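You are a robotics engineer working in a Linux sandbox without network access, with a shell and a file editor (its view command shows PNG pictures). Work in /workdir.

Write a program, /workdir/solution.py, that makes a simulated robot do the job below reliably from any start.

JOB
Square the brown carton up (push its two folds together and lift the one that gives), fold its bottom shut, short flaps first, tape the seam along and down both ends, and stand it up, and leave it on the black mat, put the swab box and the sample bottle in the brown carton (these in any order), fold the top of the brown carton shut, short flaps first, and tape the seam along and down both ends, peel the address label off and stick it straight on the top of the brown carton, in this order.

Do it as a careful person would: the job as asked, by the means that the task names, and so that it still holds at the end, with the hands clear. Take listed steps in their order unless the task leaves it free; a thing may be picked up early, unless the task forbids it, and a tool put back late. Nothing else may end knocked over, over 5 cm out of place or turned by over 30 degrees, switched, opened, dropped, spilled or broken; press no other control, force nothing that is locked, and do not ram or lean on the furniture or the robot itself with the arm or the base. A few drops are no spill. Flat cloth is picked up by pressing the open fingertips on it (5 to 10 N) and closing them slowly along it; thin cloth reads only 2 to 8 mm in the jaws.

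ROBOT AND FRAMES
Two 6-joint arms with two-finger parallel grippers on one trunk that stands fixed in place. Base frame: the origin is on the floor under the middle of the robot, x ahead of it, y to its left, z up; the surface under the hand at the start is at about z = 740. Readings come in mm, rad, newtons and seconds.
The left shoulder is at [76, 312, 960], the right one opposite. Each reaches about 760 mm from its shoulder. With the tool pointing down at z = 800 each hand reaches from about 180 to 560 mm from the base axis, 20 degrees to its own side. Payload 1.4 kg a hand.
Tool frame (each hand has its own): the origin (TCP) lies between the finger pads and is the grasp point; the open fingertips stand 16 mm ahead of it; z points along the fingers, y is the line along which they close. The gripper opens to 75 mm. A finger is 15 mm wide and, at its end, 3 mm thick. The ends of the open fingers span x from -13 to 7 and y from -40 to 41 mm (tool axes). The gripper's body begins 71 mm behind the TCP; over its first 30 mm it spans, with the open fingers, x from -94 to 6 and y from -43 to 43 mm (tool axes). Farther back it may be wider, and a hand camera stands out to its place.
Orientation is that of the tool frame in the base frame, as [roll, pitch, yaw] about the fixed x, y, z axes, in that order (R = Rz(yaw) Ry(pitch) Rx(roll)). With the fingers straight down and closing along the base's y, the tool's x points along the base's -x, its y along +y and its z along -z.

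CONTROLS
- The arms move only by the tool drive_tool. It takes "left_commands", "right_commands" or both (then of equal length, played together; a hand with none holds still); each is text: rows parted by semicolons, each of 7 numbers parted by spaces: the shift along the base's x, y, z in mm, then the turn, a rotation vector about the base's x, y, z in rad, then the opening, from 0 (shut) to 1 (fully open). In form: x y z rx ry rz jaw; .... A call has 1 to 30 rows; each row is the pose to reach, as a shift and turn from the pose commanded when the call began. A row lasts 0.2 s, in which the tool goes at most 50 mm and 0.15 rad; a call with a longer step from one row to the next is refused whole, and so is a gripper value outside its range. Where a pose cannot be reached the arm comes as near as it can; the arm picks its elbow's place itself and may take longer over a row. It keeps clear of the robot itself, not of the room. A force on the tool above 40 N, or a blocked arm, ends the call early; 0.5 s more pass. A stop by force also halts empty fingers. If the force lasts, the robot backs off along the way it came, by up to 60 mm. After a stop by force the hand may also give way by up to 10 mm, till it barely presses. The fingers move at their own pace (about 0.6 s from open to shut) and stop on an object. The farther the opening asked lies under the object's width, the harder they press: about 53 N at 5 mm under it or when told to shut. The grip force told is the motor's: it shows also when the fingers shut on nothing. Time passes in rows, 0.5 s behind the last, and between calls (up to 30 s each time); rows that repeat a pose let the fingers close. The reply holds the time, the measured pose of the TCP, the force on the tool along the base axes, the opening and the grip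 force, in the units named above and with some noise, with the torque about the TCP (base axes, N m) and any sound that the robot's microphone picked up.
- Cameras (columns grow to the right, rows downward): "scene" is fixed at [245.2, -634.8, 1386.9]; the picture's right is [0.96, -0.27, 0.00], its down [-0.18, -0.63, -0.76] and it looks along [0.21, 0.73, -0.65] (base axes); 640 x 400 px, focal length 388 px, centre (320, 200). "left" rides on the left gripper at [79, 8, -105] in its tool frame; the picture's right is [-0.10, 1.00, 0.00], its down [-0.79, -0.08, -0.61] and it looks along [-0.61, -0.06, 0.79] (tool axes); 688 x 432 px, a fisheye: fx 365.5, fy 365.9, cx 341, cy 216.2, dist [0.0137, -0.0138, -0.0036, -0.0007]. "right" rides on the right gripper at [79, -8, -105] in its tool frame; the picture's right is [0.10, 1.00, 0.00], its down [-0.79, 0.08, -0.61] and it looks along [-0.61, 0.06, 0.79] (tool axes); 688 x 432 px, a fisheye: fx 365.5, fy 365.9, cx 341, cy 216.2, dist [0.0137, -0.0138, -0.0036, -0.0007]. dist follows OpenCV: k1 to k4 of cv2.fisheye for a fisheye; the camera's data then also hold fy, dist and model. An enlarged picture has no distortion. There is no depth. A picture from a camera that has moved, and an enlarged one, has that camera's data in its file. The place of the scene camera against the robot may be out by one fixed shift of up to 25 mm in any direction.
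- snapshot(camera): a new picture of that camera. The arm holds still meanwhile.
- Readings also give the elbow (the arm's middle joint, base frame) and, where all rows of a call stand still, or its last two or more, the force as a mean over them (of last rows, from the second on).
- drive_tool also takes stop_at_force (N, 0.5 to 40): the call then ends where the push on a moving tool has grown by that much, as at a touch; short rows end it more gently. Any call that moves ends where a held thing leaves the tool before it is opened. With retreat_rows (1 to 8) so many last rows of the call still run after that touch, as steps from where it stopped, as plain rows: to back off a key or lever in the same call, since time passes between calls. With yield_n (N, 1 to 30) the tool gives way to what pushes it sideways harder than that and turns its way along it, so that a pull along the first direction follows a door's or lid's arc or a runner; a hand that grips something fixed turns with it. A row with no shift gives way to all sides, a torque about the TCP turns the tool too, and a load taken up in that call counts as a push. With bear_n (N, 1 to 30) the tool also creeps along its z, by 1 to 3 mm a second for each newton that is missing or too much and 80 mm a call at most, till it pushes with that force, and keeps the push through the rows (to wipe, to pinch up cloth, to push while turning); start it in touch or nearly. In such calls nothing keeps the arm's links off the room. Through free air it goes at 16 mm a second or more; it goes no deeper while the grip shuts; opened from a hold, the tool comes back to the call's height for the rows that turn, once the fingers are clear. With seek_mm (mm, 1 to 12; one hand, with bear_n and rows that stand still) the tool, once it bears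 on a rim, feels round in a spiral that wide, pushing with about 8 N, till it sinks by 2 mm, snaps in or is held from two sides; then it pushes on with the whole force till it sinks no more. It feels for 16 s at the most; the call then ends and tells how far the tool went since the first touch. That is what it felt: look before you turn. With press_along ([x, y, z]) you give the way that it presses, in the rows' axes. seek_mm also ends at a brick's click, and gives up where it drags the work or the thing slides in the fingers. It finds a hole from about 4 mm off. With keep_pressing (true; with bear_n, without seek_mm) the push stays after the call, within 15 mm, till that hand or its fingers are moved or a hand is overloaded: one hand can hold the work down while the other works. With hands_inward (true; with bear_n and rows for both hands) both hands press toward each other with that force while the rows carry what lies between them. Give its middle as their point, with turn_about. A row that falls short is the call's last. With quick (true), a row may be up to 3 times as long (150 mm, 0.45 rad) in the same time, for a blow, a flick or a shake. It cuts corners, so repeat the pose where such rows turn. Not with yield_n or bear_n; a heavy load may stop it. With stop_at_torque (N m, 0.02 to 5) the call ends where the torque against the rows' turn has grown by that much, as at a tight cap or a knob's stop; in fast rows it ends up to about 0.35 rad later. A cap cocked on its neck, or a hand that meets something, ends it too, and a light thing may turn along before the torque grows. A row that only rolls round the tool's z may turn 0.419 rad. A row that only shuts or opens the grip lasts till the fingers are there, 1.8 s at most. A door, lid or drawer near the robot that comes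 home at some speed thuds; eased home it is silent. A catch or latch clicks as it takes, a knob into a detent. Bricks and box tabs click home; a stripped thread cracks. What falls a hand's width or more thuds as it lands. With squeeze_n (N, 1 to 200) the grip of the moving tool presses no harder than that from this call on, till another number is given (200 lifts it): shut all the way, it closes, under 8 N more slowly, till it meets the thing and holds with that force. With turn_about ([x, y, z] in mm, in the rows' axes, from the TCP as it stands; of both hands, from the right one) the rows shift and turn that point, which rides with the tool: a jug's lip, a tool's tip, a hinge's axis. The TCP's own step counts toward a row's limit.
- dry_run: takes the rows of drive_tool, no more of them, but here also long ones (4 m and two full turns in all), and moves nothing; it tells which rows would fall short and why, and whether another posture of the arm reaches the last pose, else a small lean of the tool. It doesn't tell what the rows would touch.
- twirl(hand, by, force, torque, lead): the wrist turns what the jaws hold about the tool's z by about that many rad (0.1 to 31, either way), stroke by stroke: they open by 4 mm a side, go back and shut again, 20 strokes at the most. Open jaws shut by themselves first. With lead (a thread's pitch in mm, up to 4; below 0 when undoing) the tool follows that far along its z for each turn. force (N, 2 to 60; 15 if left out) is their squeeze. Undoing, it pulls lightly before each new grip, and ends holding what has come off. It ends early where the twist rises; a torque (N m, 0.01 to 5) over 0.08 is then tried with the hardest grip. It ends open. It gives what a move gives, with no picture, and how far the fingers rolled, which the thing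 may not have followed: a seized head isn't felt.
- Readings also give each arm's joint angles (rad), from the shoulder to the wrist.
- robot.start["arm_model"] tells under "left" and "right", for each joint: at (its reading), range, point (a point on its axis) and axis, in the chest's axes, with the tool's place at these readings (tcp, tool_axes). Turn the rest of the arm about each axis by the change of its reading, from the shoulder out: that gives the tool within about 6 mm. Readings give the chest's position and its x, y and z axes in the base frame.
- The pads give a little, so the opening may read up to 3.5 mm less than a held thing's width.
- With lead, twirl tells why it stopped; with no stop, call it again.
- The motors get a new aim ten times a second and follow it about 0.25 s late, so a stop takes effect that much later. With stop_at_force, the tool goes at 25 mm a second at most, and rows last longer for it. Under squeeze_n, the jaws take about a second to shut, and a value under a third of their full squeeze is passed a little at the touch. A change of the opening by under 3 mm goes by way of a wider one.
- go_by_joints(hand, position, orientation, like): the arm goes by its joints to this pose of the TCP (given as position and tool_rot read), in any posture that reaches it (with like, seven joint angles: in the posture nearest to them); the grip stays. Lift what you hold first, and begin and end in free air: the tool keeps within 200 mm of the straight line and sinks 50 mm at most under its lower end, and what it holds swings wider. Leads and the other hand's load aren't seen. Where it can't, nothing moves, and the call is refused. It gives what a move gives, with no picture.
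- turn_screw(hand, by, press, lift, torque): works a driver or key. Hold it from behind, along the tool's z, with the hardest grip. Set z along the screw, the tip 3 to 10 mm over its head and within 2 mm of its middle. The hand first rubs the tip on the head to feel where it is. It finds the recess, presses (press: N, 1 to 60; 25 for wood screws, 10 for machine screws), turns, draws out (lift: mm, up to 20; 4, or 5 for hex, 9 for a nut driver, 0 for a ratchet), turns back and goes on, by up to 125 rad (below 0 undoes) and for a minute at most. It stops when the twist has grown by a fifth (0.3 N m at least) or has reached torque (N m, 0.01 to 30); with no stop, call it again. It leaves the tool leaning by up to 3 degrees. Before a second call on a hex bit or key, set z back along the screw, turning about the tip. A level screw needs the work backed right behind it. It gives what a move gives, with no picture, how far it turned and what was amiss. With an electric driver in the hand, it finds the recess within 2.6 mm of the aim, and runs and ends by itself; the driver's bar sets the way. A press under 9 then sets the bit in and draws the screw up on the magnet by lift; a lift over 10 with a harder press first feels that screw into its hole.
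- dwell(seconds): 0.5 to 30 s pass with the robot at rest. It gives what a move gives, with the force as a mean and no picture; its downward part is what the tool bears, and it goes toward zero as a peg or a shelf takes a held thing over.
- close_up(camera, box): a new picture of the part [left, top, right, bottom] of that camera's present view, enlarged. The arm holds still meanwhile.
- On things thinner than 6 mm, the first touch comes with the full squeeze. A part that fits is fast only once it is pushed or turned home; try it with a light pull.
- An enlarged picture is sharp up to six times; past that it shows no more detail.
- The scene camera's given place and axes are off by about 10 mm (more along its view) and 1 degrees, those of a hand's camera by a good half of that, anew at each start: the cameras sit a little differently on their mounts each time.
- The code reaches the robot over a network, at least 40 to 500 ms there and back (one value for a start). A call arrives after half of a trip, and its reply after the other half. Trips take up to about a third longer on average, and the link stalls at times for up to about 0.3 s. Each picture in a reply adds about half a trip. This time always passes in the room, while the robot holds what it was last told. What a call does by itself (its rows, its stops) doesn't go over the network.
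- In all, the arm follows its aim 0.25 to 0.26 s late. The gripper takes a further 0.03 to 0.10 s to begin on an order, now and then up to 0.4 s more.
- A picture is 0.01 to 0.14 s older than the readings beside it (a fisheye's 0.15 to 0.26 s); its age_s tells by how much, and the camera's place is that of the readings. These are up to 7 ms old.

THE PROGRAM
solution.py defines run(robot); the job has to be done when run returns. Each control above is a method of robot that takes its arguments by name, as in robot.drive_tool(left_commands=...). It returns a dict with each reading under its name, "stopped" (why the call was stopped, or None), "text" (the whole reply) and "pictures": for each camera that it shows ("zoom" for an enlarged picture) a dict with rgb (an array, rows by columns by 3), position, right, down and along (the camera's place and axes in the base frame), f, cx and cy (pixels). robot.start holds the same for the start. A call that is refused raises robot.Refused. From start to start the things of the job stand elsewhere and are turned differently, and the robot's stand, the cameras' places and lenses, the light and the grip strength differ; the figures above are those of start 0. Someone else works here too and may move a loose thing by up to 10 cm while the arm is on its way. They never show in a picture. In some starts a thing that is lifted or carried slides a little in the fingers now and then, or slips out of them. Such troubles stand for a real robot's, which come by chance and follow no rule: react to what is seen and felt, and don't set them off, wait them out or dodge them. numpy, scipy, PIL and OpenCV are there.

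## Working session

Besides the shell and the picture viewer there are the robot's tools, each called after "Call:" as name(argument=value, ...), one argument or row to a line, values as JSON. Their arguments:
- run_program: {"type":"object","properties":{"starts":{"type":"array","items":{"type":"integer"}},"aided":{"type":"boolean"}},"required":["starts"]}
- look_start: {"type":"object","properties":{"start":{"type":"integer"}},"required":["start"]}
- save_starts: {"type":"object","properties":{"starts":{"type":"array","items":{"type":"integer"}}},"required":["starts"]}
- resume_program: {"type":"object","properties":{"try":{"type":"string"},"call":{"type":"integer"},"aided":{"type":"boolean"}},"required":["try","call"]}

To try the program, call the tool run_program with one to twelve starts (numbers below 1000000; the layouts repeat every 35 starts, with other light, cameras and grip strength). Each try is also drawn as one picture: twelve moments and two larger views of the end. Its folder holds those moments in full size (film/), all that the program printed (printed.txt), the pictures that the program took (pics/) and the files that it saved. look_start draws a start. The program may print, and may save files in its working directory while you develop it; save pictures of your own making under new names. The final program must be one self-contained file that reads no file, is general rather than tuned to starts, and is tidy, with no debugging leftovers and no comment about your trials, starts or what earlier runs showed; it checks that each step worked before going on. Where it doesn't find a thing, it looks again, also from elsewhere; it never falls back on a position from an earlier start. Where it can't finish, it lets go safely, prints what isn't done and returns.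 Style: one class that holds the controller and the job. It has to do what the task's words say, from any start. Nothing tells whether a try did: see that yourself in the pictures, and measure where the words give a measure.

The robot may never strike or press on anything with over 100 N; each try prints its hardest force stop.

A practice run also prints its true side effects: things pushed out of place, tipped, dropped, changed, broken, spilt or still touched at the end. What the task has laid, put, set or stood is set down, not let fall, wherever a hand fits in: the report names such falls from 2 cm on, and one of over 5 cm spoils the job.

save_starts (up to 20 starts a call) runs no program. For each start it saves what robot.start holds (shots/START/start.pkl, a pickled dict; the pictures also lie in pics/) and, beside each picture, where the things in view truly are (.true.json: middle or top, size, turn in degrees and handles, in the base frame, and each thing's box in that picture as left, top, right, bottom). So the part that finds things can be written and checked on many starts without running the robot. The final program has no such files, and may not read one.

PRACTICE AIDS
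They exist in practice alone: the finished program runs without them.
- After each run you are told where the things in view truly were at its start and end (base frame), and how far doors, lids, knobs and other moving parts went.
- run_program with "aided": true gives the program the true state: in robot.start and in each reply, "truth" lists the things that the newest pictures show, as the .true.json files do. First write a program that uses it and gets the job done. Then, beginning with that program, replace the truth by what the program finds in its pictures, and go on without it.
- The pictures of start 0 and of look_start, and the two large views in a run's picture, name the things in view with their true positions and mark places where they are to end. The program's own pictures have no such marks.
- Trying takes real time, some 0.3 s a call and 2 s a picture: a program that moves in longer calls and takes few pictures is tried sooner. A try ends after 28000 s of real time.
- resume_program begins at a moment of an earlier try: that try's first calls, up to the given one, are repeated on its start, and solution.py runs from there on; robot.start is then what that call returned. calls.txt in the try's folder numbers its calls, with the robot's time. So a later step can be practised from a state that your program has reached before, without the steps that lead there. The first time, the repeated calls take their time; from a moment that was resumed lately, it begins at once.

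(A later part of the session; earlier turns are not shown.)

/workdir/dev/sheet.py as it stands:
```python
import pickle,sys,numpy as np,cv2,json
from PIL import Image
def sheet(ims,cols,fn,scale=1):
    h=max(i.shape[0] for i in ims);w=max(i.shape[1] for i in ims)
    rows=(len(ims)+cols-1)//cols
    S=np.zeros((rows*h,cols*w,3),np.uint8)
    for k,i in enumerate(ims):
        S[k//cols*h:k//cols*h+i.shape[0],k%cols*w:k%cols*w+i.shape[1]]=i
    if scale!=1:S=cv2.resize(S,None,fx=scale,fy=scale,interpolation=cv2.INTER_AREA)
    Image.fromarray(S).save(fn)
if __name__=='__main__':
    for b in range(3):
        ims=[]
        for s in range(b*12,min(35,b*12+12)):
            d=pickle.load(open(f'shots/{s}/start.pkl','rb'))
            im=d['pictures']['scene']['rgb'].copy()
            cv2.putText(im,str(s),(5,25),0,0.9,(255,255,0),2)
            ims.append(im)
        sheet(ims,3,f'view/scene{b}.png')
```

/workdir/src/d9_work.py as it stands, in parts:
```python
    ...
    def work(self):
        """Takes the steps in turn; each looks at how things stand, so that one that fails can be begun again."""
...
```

```bash
cd /workdir
for s in 0 8; do grep -E "gun" runs/082_start$s/log.txt | cut -c1-110 | sed 's/ C[=~].*//' | head -22; echo; done; grep -E "inside" runs/082_start*/log.txt | cut -c1-80
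```

```text
mat(8 15 1.0) flat(2.8 -3 1.9) apex (-7 -5 8 -7) (-27 2.6 -10 5) gun(9 3 3) box(-0.2 1.1 0.2) bottle(-2.4 -2.1
63 locate gun (527 -358 5) (-1.7 -0.2 -1.1) 0.9 0.8
66 locate gun (529 -358 5) (2.0 0.2 0.1) 0.9 0.8
68 grip gun 22 l(221 338 982) F(1 -1 0) r(456 -381 750) F(0 0 1)
76 put gun (523 -284 61) l(221 338 982) F(0 -1 1) r(493 -359 817) F(4 0 -2)
DONE 3 lay the tape gun ready call 76 time 154.9
139 locate gun (522 -286 62) (-0.2 -1.8 1.4) 0.8 1.0
141 locate gun (532 -280 58) (9 6 -5) 0.7 1.0
141 locate gun (538 -246 64) (16 40 1.6) 0.8 1.0
143 locate gun (523 -285 62) (-15 -39 -1.8) 0.8 1.0
145 locate gun (522 -284 63) (-1.2 0.9 0.5) 0.8 1.0
147 locate gun (532 -278 58) (10 6 -5) 0.7 1.0
147 locate gun (538 -244 64) (16 40 1.4) 0.8 1.0
149 locate gun (523 -285 62) (-15 -41 -1.7) 0.9 1.0
151 locate gun (522 -283 63) (-0.9 1.9 0.4) 0.8 1.0
154 locate gun (531 -279 58) (9 4 -5) 0.7 1.0
154 locate gun (541 -241 64) (19 42 0.9) 0.8 1.0
156 locate gun (525 -279 63) (-16 -38 -0.7) 0.9 1.0
TROUBLE pick<tape<close RuntimeError('the gun cannot be gripped')
169 locate gun (523 -285 63) (-2.0 -6 -0.3) 0.8 1.0
171 locate gun (532 -279 58) (10 6 -5) 0.7 1.0
173 grip gun 22 l(220 341 985) F(0 0 0) r(517 -332 750) F(-3 0 0)

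mat(-4 10 1.4) flat(-0.0 -5 0.2) apex (-4 -8 -2.0 -9) (6 5 -4 4) gun(0.5 -4 -0.8) box(5 -1.5 -0.9) bottle(2.2 
54 locate gun (471 -282 13) (2.8 7 2.7) 0.9 1.0
56 locate gun (469 -280 14) (-2.1 2.3 0.8) 0.9 1.0
58 grip gun 22 l(214 329 977) F(1 0 1) r(399 -315 750) F(-2 0 -1)
65 put gun (561 -310 86) l(214 329 977) F(1 0 1) r(559 -384 817) F(6 -1 -1)
DONE 3 lay the tape gun ready call 65 time 129.6
127 locate gun (561 -313 88) (0.4 -4 2.4) 0.9 1.0
129 locate gun (561 -311 87) (-0.3 2.8 -1.0) 0.9 1.0
131 grip gun 22 l(214 328 978) F(0 0 1) r(575 -360 749) F(-2 0 1)
173 put gun (561 -310 86) l(232 384 1013) F(0 1 0) r(562 -361 817) F(5 -2 -1)
308 locate gun (559 -311 89) (-1.9 -1.1 2.9) 0.5 0.9
308 locate gun (559 -311 89) (-2.0 -1.0 3.0) 0.5 0.9
310 locate gun (564 -302 85) (3 8 -0.3) 0.8 0.5
312 locate gun (559 -311 89) (-5 -9 3) 0.6 0.8
312 locate gun (559 -311 89) (-5 -9 3) 0.6 0.8
314 locate gun (559 -310 87) (-5 -8 1.8) 0.9 0.6
316 locate gun (560 -307 89) (0.9 2.7 1.4) 0.5 0.9
316 locate gun (560 -307 89) (0.9 2.4 1.3) 0.5 0.9
318 locate gun (567 -310 85) (7 -0.6 -2.5) 0.8 1.0
320 locate gun (560 -307 88) (-7 3 4) 0.5 1.0
320 locate gun (560 -307 88) (-7 4 4) 0.5 1.0
323 locate gun (566 -320 87) (-0.7 -9 2.0) 0.8 1.0

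runs/082_start0/log.txt:292 inside (454 -42 0.6) 5158 C=[524 -37 794] y-91 t90 B
runs/082_start0/log.txt:331 inside (454 -42 0.6) 405 C=[524 -37 794] y-91 t90 BB
runs/082_start8/log.txt:227 inside (457 -33 5) 6274 C=[524 -22 794] y-86 t90 BB=
runs/082_start8/log.txt:246 inside (457 -33 5) 38 C=[524 -22 794] y-86 t90 BB=90
runs/082_start8/log.txt:252 inside (457 -33 5) 87 C=[524 -22 794] y-86 t90 BB=90
runs/082_start8/log.txt:270 inside (457 -33 5) 0 C=[524 -22 794] y-86 t90 BB=90 
runs/082_start8/log.txt:289 inside (457 -33 5) 72 C=[524 -22 794] y-86 t90 BB=90
```

```bash
cd /workdir && sed -n '/^DONE 7/,/^TROUBLE/p' runs/082_start5/log.txt | sed 's/ C[=~].*//' | cut -c1-130; sed -n '/^DONE 7/,/^DONE 9/p' runs/082_start0/log.txt | sed 's/ C[=~].*//' | cut -c1-110 | grep -v -E "stow|TROUBLE"; ls runs/082_start1 | tr '\n' ' '
```

```text
DONE 7 stand the carton up call 292 time 651.0
293 plan (180 0.0 -18) 0.3
295 locate box (492 226 73) (-0.6 -0.2 -0.0) 0.9 0.9
297 locate box (492 228 74) (0.2 2.5 0.5) 0.9 1.0
299 grip box 50 l(494 217 761) F(2 -1 0) r(229 -331 979) F(0 -1 0)
301 plan (180 0.0 -19) -0.2
303 locate box (495 225 73) (3 -2.8 -0.4) 0.9 1.0
305 locate box (495 228 74) (-0.4 2.4 0.5) 0.9 1.0
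310 grip box 50 l(500 216 761) F(1 0 1) r(229 -331 979) F(0 0 0)
312 plan (180 0.0 -20) -0.9
314 locate box (499 225 73) (4 -2.5 -1.0) 0.9 0.9
316 locate box (498 228 74) (-0.8 2.3 0.6) 0.9 0.9
321 grip box 51 l(501 216 760) F(-5 1 5) r(229 -331 979) F(-1 0 0)
323 plan (0.0 6 21) -1.8
326 locate box (503 227 73) (5 -0.3 -0.8) 0.9 0.9
328 locate box (502 225 72) (-1.7 -1.9 -0.4) 0.9 0.9
   [329] stopped in row 3 (left hand): the force on the tool passed its limit at 58 N (the readings are from after the stop); the 
TROUBLE drive<move<_dmove<reach<pick<pick_item<stow RuntimeError('a move was cut short: stopped in row 3 (left hand): the force on
DONE 7 stand the carton up call 247 time 501.7
248 plan (0.0 8 8) 6
250 locate box (462 253 30) (-5 2.9 0.8) 0.9 0.7
255 locate box (467 259 30) (4 6 0.0) 0.9 1.0
   [256] stopped in row 3 (left hand): the force on the tool passed its limit at 40 N (the readings are from a
261 plan (0.0 19 -0.6) 10
263 locate box (464 255 30) (-2.7 -4 0.3) 0.9 0.8
265 locate box (465 256 30) (0.7 0.8 0.1) 0.9 0.9
267 grip box 44 l(477 263 758) F(0 0 0) r(248 -323 981) F(-1 0 0)
268 plan (426 248 -44) 25
274 put box (426 248 -44) l(417 252 824) F(3 -1 -1) r(248 -323 981) F(0 0 1)
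274 plan (0.0 0.0 0.0) 16
276 locate box (424 249 -44) (-2.0 1.6 -0.1) 0.9 0.8
278 locate box (425 250 -43) (0.5 0.5 0.3) 0.9 0.9
280 grip box 44 l(431 242 760) F(2 0 0) r(248 -323 981) F(-1 0 0)
281 plan (17 32) 25
287 down (0.5 -0.7 -1.4) l(480 -39 774) F(3 -4 8) r(248 -323 981) F(0 1 -1)
290 out l(468 -41 967) F(-1 3 -1) r(248 -323 981) F(0 0 0)
292 inside (454 -42 0.6) 5158
DONE 8 put the swab box in call 292 time 575.1
292 plan (-19 10 0.0) 50
294 locate bottle (324 217 1.0) (0.9 2.2 0.0) 0.9 1.0
297 locate bottle (324 217 1.0) (0.5 0.2 0.0) 0.9 1.0
300 grip bottle 43 l(326 216 796) F(1 -1 6) r(248 -324 981) F(0 1 0)
   [301] stopped in row 3 (left hand): the held thing left the tool; the commanded pose is now the measured on
309 put bottle (324 217 1.0) l(316 219 863) F(0 0 -4) r(248 -325 981) F(0 0 1)
312 plan (-18 10 0.0) 50
314 locate bottle (324 217 1.0) (-0.7 -0.0 0.0) 0.9 1.0
316 locate bottle (324 215 1.0) (0.4 -1.8 0.0) 0.9 1.0
318 grip bottle 40 l(325 215 797) F(-1 0 9) r(248 -322 981) F(1 -1 0)
319 plan (10 31) 25
326 down (0.1 -0.3 -0.9) l(420 -42 805) F(1 0 0) r(248 -322 981) F(0 0 0)
329 out l(441 -43 988) F(0 0 -1) r(248 -322 981) F(0 -1 1)
331 inside (454 -42 0.6) 405
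DONE 9 put the sample bottle in call 331 time 636.3
calls.txt film film.png log.txt pics printed.txt solution.py 
```

```bash
cd /workdir && cat dev/mont.py; ls runs/082_start0/v*gun* | head -8 | tr '\n' ' '; ls runs/082_start8/v*inside* | tr '\n' ' '; ls runs/082_start0/v*bottle* runs/082_start0/v*box* | tr '\n' ' '; ls runs/082_start5/v*box* | head -3
```

```text
import sys,numpy as np,cv2
sys.path.insert(0,'/workdir/dev')
from sheet import sheet
from PIL import Image
# usage: mont.py out cols scale files...
out,cols,scale=sys.argv[1],int(sys.argv[2]),float(sys.argv[3])
ims=[]
for f in sys.argv[4:]:
    im=np.array(Image.open(f).convert('RGB'))
    cv2.putText(im,f.split('/')[-1][:-4],(5,20),0,0.6,(255,255,0),2)
    ims.append(im)
sheet(ims,cols,'/workdir/view/'+out+'.png',scale)
runs/082_start0/v04_locate_gun.jpg runs/082_start0/v05_locate_gun.jpg runs/082_start0/v11_locate_gun.jpg runs/082_start0/v12_locate_gun.jpg runs/082_start0/v13_locate_gun.jpg runs/082_start0/v14_locate_gun.jpg runs/082_start0/v15_locate_gun.jpg runs/082_start0/v16_locate_gun.jpg runs/082_start8/v18_inside.jpg runs/082_start8/v21_inside.jpg runs/082_start8/v22_inside.jpg runs/082_start8/v31_inside.jpg runs/082_start8/v40_inside.jpg runs/082_start0/v30_locate_box.jpg runs/082_start0/v31_locate_box.jpg runs/082_start0/v32_locate_box.jpg runs/082_start0/v33_locate_box.jpg runs/082_start0/v34_locate_box.jpg runs/082_start0/v35_locate_box.jpg runs/082_start0/v37_locate_bottle.jpg runs/082_start0/v38_locate_bottle.jpg runs/082_start0/v39_locate_bottle.jpg runs/082_start0/v40_locate_bottle.jpg runs/082_start5/v22_locate_box.jpg
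runs/082_start5/v23_locate_box.jpg
runs/082_start5/v24_locate_box.jpg
```

```bash
cd /workdir && A=runs/082_start0; B=runs/082_start8; python3 dev/mont.py a 3 1.0 $A/v11_* $A/v12_* $A/v13_* $B/v21_* $B/v22_* $(ls $B/v*locate_gun* | sed -n 5p) $A/v30_* $A/v31_* $A/v38_* runs/082_start5/v22_* runs/082_start5/v23_* runs/082_start5/v29_*
```

```text
(no output)
```

View /workdir/view/a.png

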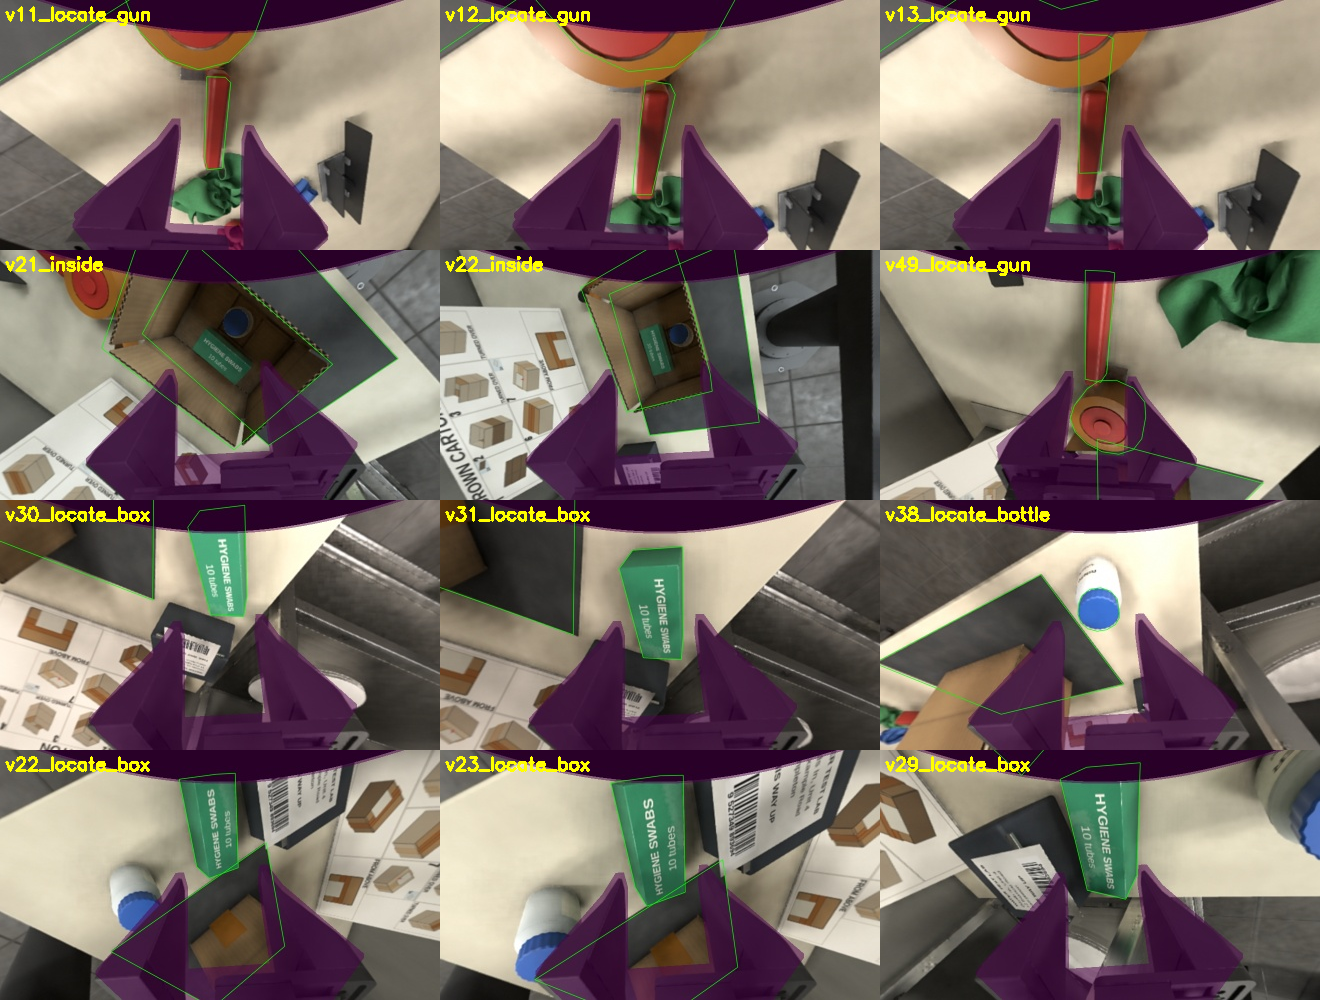

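```bash
cd /workdir && wc -l src/*.py && cat src/a_base.py src/b_things.py
```

```text
   372 src/a_base.py
    89 src/b_things.py
   469 src/c_core.py
    86 src/d0_survey.py
   163 src/d1_square.py
   123 src/d2_pick.py
   124 src/d3_carry.py
   145 src/d4_fold.py
   107 src/d5_tape.py
   120 src/d6_load.py
   114 src/d7_label.py
    94 src/d9_work.py
     3 src/e_run.py
    33 src/hook.py
    89 src/z_dev.py
  2131 total
"""Squares, tapes, fills and labels a carton with two arms, guided by the hand cameras.

Lengths are in mm, angles in degrees and forces in N.  The arms' readings are off by some
degrees, so every picture also serves to calibrate them against the edges of the mat.  A place
is (x, y, yaw) on the table.  The carton is worked on with its seam along the base's y.
"""
from types import SimpleNamespace

import cv2
import numpy as np
from scipy.sparse.csgraph import dijkstra
from scipy.spatial.distance import cdist
from scipy.spatial.transform import Rotation

# ----------------------------------------------------------------------------- geometry

X, Y, Z = np.eye(3)
ZERO = np.zeros(3)
DOWN = np.diag([-1.0, 1.0, -1.0])


def vec(*parts):
    return np.stack(np.broadcast_arrays(*parts), -1).astype(float)


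def norm(v):
    return np.linalg.norm(v, axis=-1)


def unit(v):
    return v / (norm(v)[..., None] + 1e-12)


def sin(angle):
    return np.sin(np.radians(angle))


def cos(angle):
    return np.cos(np.radians(angle))


def atan(y, x):
    return np.degrees(np.arctan2(y, x))


def wrap(angle, period=360):
    return (angle + period / 2) % period - period / 2


def about(axis, angle):
    R = np.zeros(np.shape(angle) + (3, 3))
    i, j = (axis + 1) % 3, (axis + 2) % 3
    R[..., axis, axis] = 1
    R[..., i, i] = R[..., j, j] = cos(angle)
    R[..., j, i], R[..., i, j] = sin(angle), -sin(angle)
    return R


def rx(angle):
    return about(0, angle)


def ry(angle):
    return about(1, angle)


def rz(angle):
    return about(2, angle)


def spin(vector):
    return Rotation.from_rotvec(np.radians(vector)).as_matrix()


def spin_of(R):
    return np.degrees(Rotation.from_matrix(R).as_rotvec())


def back(R):
    return np.swapaxes(R, -1, -2)


def grid(*axes):
    return np.stack(np.meshgrid(*axes, indexing="ij"), -1).reshape(-1, len(axes)).astype(float)


def at(place, point):
    """Where a point of a thing lies when the thing is at that place."""
    place = np.asarray(place, float)
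    return place * (1, 1, 0) + (rz(place[..., 2]) @ np.asarray(point, float)[..., None])[..., 0]


def block(length, width, low, high, x=0.0, y=0.0):
    """Corners of a box: the lower ring, then the upper ring."""
    ring = [(x + a * length / 2, y + b * width / 2) for a, b in ((-1, -1), (1, -1), (1, 1), (-1, 1))]
    return np.array([(*corner, z) for z in (low, high) for corner in ring])


def drum(radius, low, high, x=0.0, y=0.0):
    ring = np.arange(0, 360, 30)
    return np.vstack([vec(x + 1.02 * radius * cos(ring), y + 1.02 * radius * sin(ring), z) for z in (low, high)])


def solid(place, corners):
    """The box round these corners, as an obstacle: centre, half sizes, axes."""
    low, high = corners.reshape(-1, 3).min(0), corners.reshape(-1, 3).max(0)
    return at(place, (low + high) / 2), (high - low) / 2, rz(place[2])


def box_gap(centres, radii, solids):
    """The least gap between a set of balls (last axis) and the solids."""
    gap = np.full(centres.shape[:-2], np.inf)
    for middle, half, axes in solids:
        out = np.abs((centres - middle) @ axes) - half
        distance = norm(np.maximum(out, 0)) + np.minimum(out.max(-1), 0)
        gap = np.minimum(gap, (distance - radii).min(-1))
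    return gap


def climb(score, centre, spread, rng, first=1200, rounds=11):
    """Maximises a score of many guesses at once, by a narrowing random search."""
    spread = np.asarray(spread, float)
    guesses = np.vstack([centre, centre + spread * rng.uniform(-1, 1, (first, len(spread)))])
    for step in 0.2 * 0.62 ** np.arange(rounds):
        best = guesses[np.argsort(-score(guesses))[:10]]
        moved = np.repeat(best, 10, axis=0) + step * spread * rng.normal(size=(100, len(spread)))
        guesses = np.vstack([best, moved])
    scores = score(guesses)
    return guesses[scores.argmax()], scores.max()


def slopes(function, x):
    value = function(x)
    return value, np.stack([(function(x + step) - value) / 0.01 for step in 0.01 * np.eye(len(x))], 1)


# ----------------------------------------------------------------------------- the arms

SIDES = {"left": 1, "right": -1}
OTHER = {"left": "right", "right": "left"}
LOWEST = np.array([-140.0, -88, 2, -88, -88, -118])
HIGHEST = np.array([140.0, 118, 175, 88, 88, 118])
STIFFNESS = np.array([300, 350, 350, 14, 13, 8]) * 1000 * np.pi / 180  # N mm a degree
SWEEP = np.array([7, 7, 6, 4, 3, 2])  # about how far a degree of each joint moves the hand
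UPPER_ARM, FOREARM, FOREARM_BEND, WRIST = 264.0, 252.2, 13.76, 74.0
FLANGE = vec(44, 0, 166.5)  # from the wrist's centre to the TCP
TIP = vec(1.5, 0, 16)  # the middle of the shut fingertips
CORNER = vec(7, 0, 16)  # their corner at the camera's side
APEXES = vec(6, (-39, 39), 14.5)  # the open fingertips' outermost corners, as the camera sees them
NO_FIX = np.zeros(18)  # a fix holds joint offsets, the foot's shift and turn, the camera's shift and turn
FIX_SPREAD = np.repeat([2.5, 3, 0.8, 6, 0.8], [6, 3, 3, 3, 3])
PLAY = np.repeat([1.0, 0.25], 3)  # what a fix cannot tell of a camera's pose


def forward(side, fix, q):
    """The tool's pose (p, R), the joints' origins and their axes."""
    a, b, c, d, e, f = np.moveaxis(q + fix[:6], -1, 0)
    swing = spin(fix[9:12]) @ rz(a)
    wrist = swing @ ry(b + c + d - 180)
    R = wrist @ rx(e) @ DOWN @ rz(f)
    foot = vec(60, 300 * side, 960) + fix[6:9] + 0 * swing[..., 0]
    shoulder = foot + 20 * swing[..., 0]
    elbow = shoulder + UPPER_ARM * (swing @ ry(b))[..., 2]
    knuckle = elbow + FOREARM * (swing @ ry(b + c - FOREARM_BEND))[..., 2]
    centre = knuckle - WRIST * wrist[..., 2]
    axes = [swing[..., 2]] + [swing[..., 1]] * 3 + [wrist[..., 0], R[..., 2]]
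    origins = [foot, shoulder, elbow, knuckle, centre, centre]
    return SimpleNamespace(p=centre + R @ FLANGE, R=R, origins=np.stack(origins, -2), axes=np.stack(axes, -2))


def inverse(side, fix, p, R):
    """The joint readings for a tool pose, and how many degrees they keep from their limits."""
    foot = spin(fix[9:12])
    centre = (p - R @ FLANGE - vec(60, 300 * side, 960) - fix[6:9]) @ foot
    a = atan(centre[..., 1], centre[..., 0])
    local = back(foot @ rz(a)) @ R
    e = np.degrees(np.arcsin(np.clip(local[..., 1, 2], -1, 1)))
    pitch = wrap(atan(-local[..., 0, 2], -local[..., 2, 2]) + 60) - 60
    roll = back(ry(pitch) @ rx(e) @ DOWN) @ local
    out = np.hypot(centre[..., 0], centre[..., 1]) - 20 + WRIST * sin(pitch)
    up = centre[..., 2] + WRIST * cos(pitch)
    fold = (out ** 2 + up ** 2 - UPPER_ARM ** 2 - FOREARM ** 2) / (2 * UPPER_ARM * FOREARM)
    bend = np.degrees(np.arccos(np.clip(fold, -1, 1)))
    b = atan(out, up) - atan(FOREARM * sin(bend), UPPER_ARM + FOREARM * cos(bend))
    c = bend + FOREARM_BEND
    q = vec(a, b, c, pitch + 180 - b - c, e, atan(roll[..., 1, 0], roll[..., 0, 0])) - fix[:6]
    slack = np.minimum(q - LOWEST, HIGHEST - q).min(-1)
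    return q, np.minimum(slack, 150 * (0.985 - fold))


def hand_balls(jaw):
    """Balls (x, y, z, radius) that fill the gripper and its camera, in the tool's frame."""
    fingers = ((13, -2, 5, 2.5), (0, -13, 4, 4), (-18, -27, 3, 5.5), (-36, -40, 0, 8), (-52, -70, -2, 11))
    balls = [(x, side * (37.5 * jaw + radius), z, radius)
             for side in (1, -1) for z, low, high, radius in fingers
             for x in np.linspace(low, high, 2 + (high - low > 25))]
    balls += [(x, y, -76, 17) for x in (-79, -54, -29, -4) for y in (-27, 0, 27)]
    balls += [(-40, 0, z, 30) for z in (-110, -145)] + [(-78, 0, -100, 16)]
    balls += [(x, 0, -125, 9) for x in (10, 35, 60)] + [(93, 0, -122, 18)]
    return np.array(balls, float)


def arm_balls(pose, held):
    """Centres and radii of balls that fill an arm in these poses, from the hand to the foot."""
    foot, shoulder, elbow, knuckle, centre = np.moveaxis(pose.origins[..., :5, :], -2, 0)
    links = ((centre, centre - 20 * pose.axes[..., 5, :], 34, 2), (knuckle, centre + 50 * pose.axes[..., 4, :], 34, 2),
             (elbow, knuckle, 40, 6), (shoulder, elbow, 42, 5), (foot - 50 * Z, shoulder, 50, 2))
    centres = [pose.p[..., None, :] + held[:, :3] @ back(pose.R)]
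    centres += [np.linspace(start, end, count, axis=-2) for start, end, _, count in links]
    radii = [held[:, 3]] + [np.full(count, radius) for _, _, radius, count in links]
    return np.concatenate(centres, -2), np.concatenate(radii)


def aim(p, R, jaw=None, force=ZERO, point=TIP):
    """A pose to go to: a point of the tool at p, where it presses with that force."""
    return SimpleNamespace(p=np.asarray(p, float), R=R, jaw=jaw, force=np.asarray(force, float), point=point)


def on(place, p, R, jaw=None, force=ZERO, point=TIP):
    """An aim given in the frame of a thing at that place."""
    return aim(at(place, p), rz(place[..., 2]) @ R, jaw, at(place * Z, force), point)


def shifted(target, by, jaw=None):
    return aim(target.p + by, target.R, target.jaw if jaw is None else jaw, ZERO, target.point)


def pressing(target, force):
    return aim(target.p, target.R, target.jaw, force, target.point)


def over(target, side, height, jaw=None):
    """The aim drawn back along the fingers; far from the shoulder, the hand also leans back toward it."""
    out = (target.p - vec(60, 300 * side, 0)) * (1, 1, 0)
    R = spin(np.cross(unit(out), Z) * height * np.clip((norm(out)[..., None] - 330) / 1000, 0, 0.2)) @ target.R
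    return aim(target.p - height * R[..., 2], R, target.jaw if jaw is None else jaw, ZERO, target.point)


def both(way):
    """The aims of both hands, from a function of the side."""
    return {hand: way(side) for hand, side in SIDES.items()}


def leaning(side, pitch, lean):
    """Fingers down, the hand pitched toward the robot and leaning to its own side."""
    return ry(-pitch) @ rx(-side * lean) @ DOWN


# ----------------------------------------------------------------------------- pictures

FOCAL, WIDTH, HEIGHT = 340.0, 1000, 620  # the pinhole camera that the fisheyes are redrawn as
MIDDLE = vec(WIDTH / 2, HEIGHT / 2)


def project(eye, points):
    local = (points - eye[0]) @ eye[1]
    return MIDDLE + FOCAL * local[..., :2] / np.maximum(local[..., 2:], 10)


def rays(pixels):
    return unit(np.concatenate([(pixels - MIDDLE) / FOCAL, np.ones_like(pixels[..., :1])], -1))


def nudged(eye, change):
    return eye[0] + change[:3], spin(change[3:]) @ eye[1]


def sample(image, pixels):
    pixels = pixels.astype(np.float32)
    return cv2.remap(image, pixels[..., 0], pixels[..., 1], cv2.INTER_LINEAR, borderMode=cv2.BORDER_REPLICATE)


def ramp(value, middle, width):
    return np.clip((value - middle) / width, -1, 1)


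def evidence(view, kind):
    """For each pixel, from -1 to 1, whether it shows that colour; 0 where it cannot tell."""
    if kind not in view.maps:
        red, yellow, light = view.red, view.yellow, view.light
        brown = np.minimum(ramp(red + yellow, 0.24, 0.1), ramp(red, 0.05, 0.06))
        gaudy = ramp(red + yellow, 0.8, 0.15)
        found = {
            "brown": lambda: np.minimum(brown, (1 - gaudy) / 2),
            "gaudy": lambda: np.minimum(gaudy, ramp(red, 0.2, 0.1)),
            "green": lambda: np.minimum(ramp(-red, 0.3, 0.12), ramp(yellow, -0.12, 0.1)),
            "blue": lambda: np.minimum(ramp(-yellow, 0.42, 0.12), ramp(light, -1.5, 0.2)),
            "dark": lambda: np.minimum(ramp(-light, 0.42, 0.2), ramp(-light - 8 * (red + yellow), 1.25, 0.45))
            * (1 - brown) / 2,
            "white": lambda: np.minimum(ramp(light, -0.55, 0.25), ramp(-yellow, 0.035, 0.03)),
        }[kind]()
        view.maps[kind] = np.where(view.hidden, 0, found).astype(np.float32)
    return view.maps[kind]


def cover(view, kind, outlines):
    """The evidence for a colour summed over silhouettes, each that of some prisms, given their corners' pixels."""
    if kind not in view.sums:
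        view.sums[kind] = cv2.integral(evidence(view, kind), sdepth=cv2.CV_32F)
    outlines = outlines.astype(np.float32) + 0.5
    count = outlines.shape[2] // 2
    ring, following = np.arange(count), (np.arange(count) + 1) % count
    starts = outlines[:, None, :, np.r_[ring, ring + count, ring]]
    spans = outlines[:, None, :, np.r_[following, following + count, ring + count]] - starts
    rows = outlines[..., 1]
    cuts = np.linspace(rows.min((1, 2)), rows.max((1, 2)), 33, axis=1, dtype=np.float32)[..., None]
    upper, lower = cuts[:, :-1], cuts[:, 1:]
    along = ((upper + lower)[..., None] / 2 - starts[..., 1]) / (spans[..., 1] + 1e-4)
    columns, crossed = starts[..., 0] + along * spans[..., 0], np.abs(along - 0.5) <= 0.5
    left = np.sort(np.where(crossed, columns, WIDTH).min(3).clip(-1, WIDTH), 2)
    right = np.sort(np.where(crossed.any(3), np.where(crossed, columns, -1).max(3), WIDTH).clip(-1, WIDTH), 2)
    left[..., 1:] = np.maximum(left[..., 1:], right[..., :-1])
    corners = ((right, lower, 1), (left, lower, -1), (right, upper, -1), (left, upper, 1))
    return sum(sign * sample(view.sums[kind], vec(x, y.clip(-1, HEIGHT)).reshape(len(x), -1, 2))
               for x, y, sign in corners).sum(1)


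def match(views, shape, places):
    """How well a shape, a list of (colour, corners, weight), fits the pictures at each place."""
    return sum(weight * cover(view, kind, project(view.eye, at(places[:, None, None], corners)))
               for view in views for kind, corners, weight in shape)


def fill(views, shape, place):
    """The share of a shape's silhouettes that shows its colours, and the share that is in sight."""
    right = seen = whole = 0
    for view in views:
        for kind, corners, _ in shape:
            pixels = project(view.eye, at(place, corners.reshape(-1, 3)))
            hull = cv2.convexHull(pixels.clip(-3000, 3000).astype(np.int32))
            values = evidence(view, kind)[cv2.fillConvexPoly(np.zeros((HEIGHT, WIDTH), np.uint8), hull, 1) > 0]
            right, seen, whole = right + (values > 0).sum(), seen + (values != 0).sum(), whole + cv2.contourArea(hull)
    return right / (seen + 1), seen / (whole + 1)


def rim(length, width, z):
    """Points along the edges of a rectangle, and the edges' outward normals."""
    corners = block(length, width, z, z)[:4]
    spans = np.roll(corners, -1, 0) - corners
    steps = np.linspace(0.03, 0.97, 36)[:, None, None]
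    return (corners + steps * spans).reshape(-1, 3), np.tile(unit(np.cross(spans, Z)), (36, 1))


def find_edges(view, eye, points, normals, kind, reach):
    """Seeks a colour's edge near these points; gives which were found, and their planes through the camera."""
    pixels = project(eye, points)
    along = unit(project(eye, points + np.cross(Z, normals)) - pixels)
    across = along[:, ::-1] * (1, -1)
    across *= np.sign(((project(eye, points + normals) - pixels) * across).sum(1))[:, None]
    offsets = np.arange(-reach - 5, reach + 6)
    line = (pixels[:, None] + offsets[:, None] * across[:, None]).clip(-1, WIDTH)
    colour = sample(evidence(view, kind), line)
    windows = np.lib.stride_tricks.sliding_window_view(colour, 11, axis=1)
    step = np.minimum(windows[..., :3].mean(2), -windows[..., -3:].mean(2))
    sharp = windows[..., :5].mean(2) - windows[..., 6:].mean(2)
    best = np.argmax((step + sharp) * (1 - 0.3 * np.abs(offsets[5:-5]) / reach), 1)
    found = step[np.arange(len(best)), best] > 0.45
    pixels = pixels + across * (best - reach)[:, None]
    profile = sample(view.rgb, (pixels[:, None] + np.arange(-4, 4.1, 0.5)[:, None] * across[:, None]).clip(-1, WIDTH))
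    outside = profile[:, -3:].mean(1, keepdims=True)
    contrast = profile[:, :3].mean(1, keepdims=True) - outside
    inside = ((profile - outside) * contrast).sum(2) / ((contrast ** 2).sum(2) + 1e-6)
    pixels = pixels + across * (inside.clip(0, 1).sum(1) / 2 - 4.25)[:, None]
    return found, unit(np.cross(rays(pixels), rays(pixels + along)))


def misfit(eye, points, planes):
    """By about how many pixels the points miss their planes."""
    local = ((points - eye[0])[..., None, :] @ eye[1])[..., 0, :]
    return FOCAL * (unit(local) * planes).sum(-1)


# ----------------------------------------------------------------------------- the things

TABLE, MAT_TOP = 740.0, 742.0
MAT_SIZE, FLAT_SIZE = (290, 390), (241, 342)
RIMS = {"mat": (*rim(*MAT_SIZE, MAT_TOP), "dark", 1.2), "flat": (*rim(*FLAT_SIZE, 751), "brown", 3.5)}
PLATFORM = solid(ZERO, block(336, 880, 800, 868))
FURNITURE = {  # round the mat
    "rack": block(600, 600, 0, 2000, 355, 680),
    "leaflet": block(300, 500, TABLE, 1010, 370, 0),
    "wall": block(300, 3000, 0, 2000, 520, 0),
    "towel": block(190, 400, TABLE, 798, -25, -615),
    "clutter": block(300, 300, TABLE, 800, 220, -650),
}
END, SIDE, BOARD, FLAP = 103.5, 73.5, 3.5, 70.0  # the carton's half length, half width, board and flaps
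BOTTOM, TOP = 916.0, 848.0  # the height of its shut flaps when it stands upside down, and upright
TALL, SHUT = (block(2 * SIDE, 2 * END, MAT_TOP, top) for top in (BOTTOM, TOP))
LYING = block(174, 2 * END, MAT_TOP, 889)
LABEL_SIZE, FEEDER_EDGE = (114, 76), -33


def flapped(top, angles):
    """The standing carton's body and its upper flaps (near, far, left, right), bent in by these angles."""
    parts = [block(2 * SIDE, 2 * END, MAT_TOP, top - 1)]
    for angle, out, far, half in zip(angles, (-X, X, Y, -Y), (71.5, 71.5, 101.5, 101.5), (END, END, 70, 70)):
        plate = block(BOARD, 2 * half, 0, FLAP) @ back(rz(atan(out[1], out[0])) @ ry(-angle))
        parts.append(plate + far * out + (top - 2) * Z)
    return np.array(parts)


SHAPES = {
    "mat": [("dark", block(MAT_SIZE[0] + more, MAT_SIZE[1] + more, MAT_TOP, MAT_TOP), weight)
            for more, weight in ((0, 2.1), (20, -1), (-20, -1))],
    "flat": [("brown", block(*FLAT_SIZE, 745, 751), 1)],
    "box": [("green", block(105, 45, TABLE, 780), 1)],
    "bottle": [("blue", drum(19, 798, 814), 1)],
    "gun": [("gaudy", block(120, 22, 755, 783, -93, -17), 1), ("gaudy", drum(55, 745, 795, 37, 7.5), 1)],
    "label": [("white", block(*LABEL_SIZE, 815, 815), 1), ("dark", block(118, 120, TABLE, 814, 26), 1),
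              ("dark", block(*LABEL_SIZE, 815, 815), -2)],
}
HAUNTS = {  # the hand that handles a thing, and the middle and spread of its places round the mat
    "gun": ("right", (50, -320, 0), (170, 130, 180)),
    "box": ("left", (0, 240, 0), (230, 160, 90)),
    "bottle": ("left", (20, 210, 0), (250, 190, 0)),
    "label": ("left", (130, 270, 0), (130, 110, 50)),
}
BULK = {
    "label": [block(118, 120, TABLE, 816, 26), block(*LABEL_SIZE, 811, 816)],
    "box": [SHAPES["box"][0][1]],
    "bottle": [drum(23, TABLE, 814)],
    "gun": [block(130, 24, TABLE, 785, -88, -17), block(112, 112, TABLE, 798, 37, 7.5),
            block(65, 48, TABLE, 798, 122, -40)],
}
BALLS = {  # balls that fill the things that are carried
    "gun": np.array([(x, -17, 769, 17) for x in range(-140, -30, 20)] + [(105, -30, 769, 22)]
                    + [(37 + 30 * cos(a), 7.5 + 30 * sin(a), 769, 30) for a in range(0, 360, 45)]
                    + [(141, -50, z, 12.5) for z in (754, 769, 784)] + [(125, -30, z, 7) for z in (749, 769, 789)]),
    "box": grid((-32, 0, 32), [0], [760], [29]),
    "bottle": grid([0], [0], (764, 792), [28]),
}
GRIPS = {  # the fingers' opening before the grip, their squeeze, and the width that they then read
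    "gun": (0.7, 200, 20), "box": (0.82, 25, 44), "bottle": (0.82, 25, 37),
}
SQUARING_HANDS = (0, 0, 30, 28), (-40, 0, 16, 16), (40, 25, 35, 30)  # liked, least and most
HANDLES = {"box": vec(12, 0, 775), "bottle": 812 * Z}  # the box is held off centre, to lie clear of the right flap
BY_THE_BUTT = vec(-75, -17, 766), DOWN  # the two grips on the gun's handle
BY_THE_NECK = vec(-52, -17, 766), rz(180) @ DOWN
GUN_WEIGHT, GUN_BALANCE = 4.3, vec(10, -5, 769)
ROLLER, ROLLER_RADIUS = (vec(141, -50, 769) - BY_THE_NECK[0]) @ BY_THE_NECK[1], 12.5  # in the tool's frame


def lying_tube(angle):
    """Corners of the carton opened by that angle, about the middle of the long wall that it lies on."""
    lean, rise = 140 * cos(angle), 140 * sin(angle) + 2 * BOARD
    ring = ((-END, 0 * rise), (END, 0 * rise), (END - lean, rise), (-END - lean, rise))
    return np.stack([vec(x, y, MAT_TOP + z) for x in (-120.5, 120.5) for y, z in ring], -2)


def standing_tube(angle):
    """Corners of the same when it stands on its top flaps, about its middle."""
    return np.stack([vec(x * sin(angle), y - x * cos(angle), z)
                     for x, y, z in block(2 * SIDE, 2 * END, MAT_TOP, 983)], -2)


def pinch(place, side, point, pitch, off=0, force=0):
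    """A shut hand on an end wall of the carton, which it touches with one corner only, so that the carton can pivot."""
    R = leaning(side, pitch, 38) @ rz(-20 * side)
    return on(place, point + side * (END + off) * Y, R, 0, -side * force * Y, CORNER)
```

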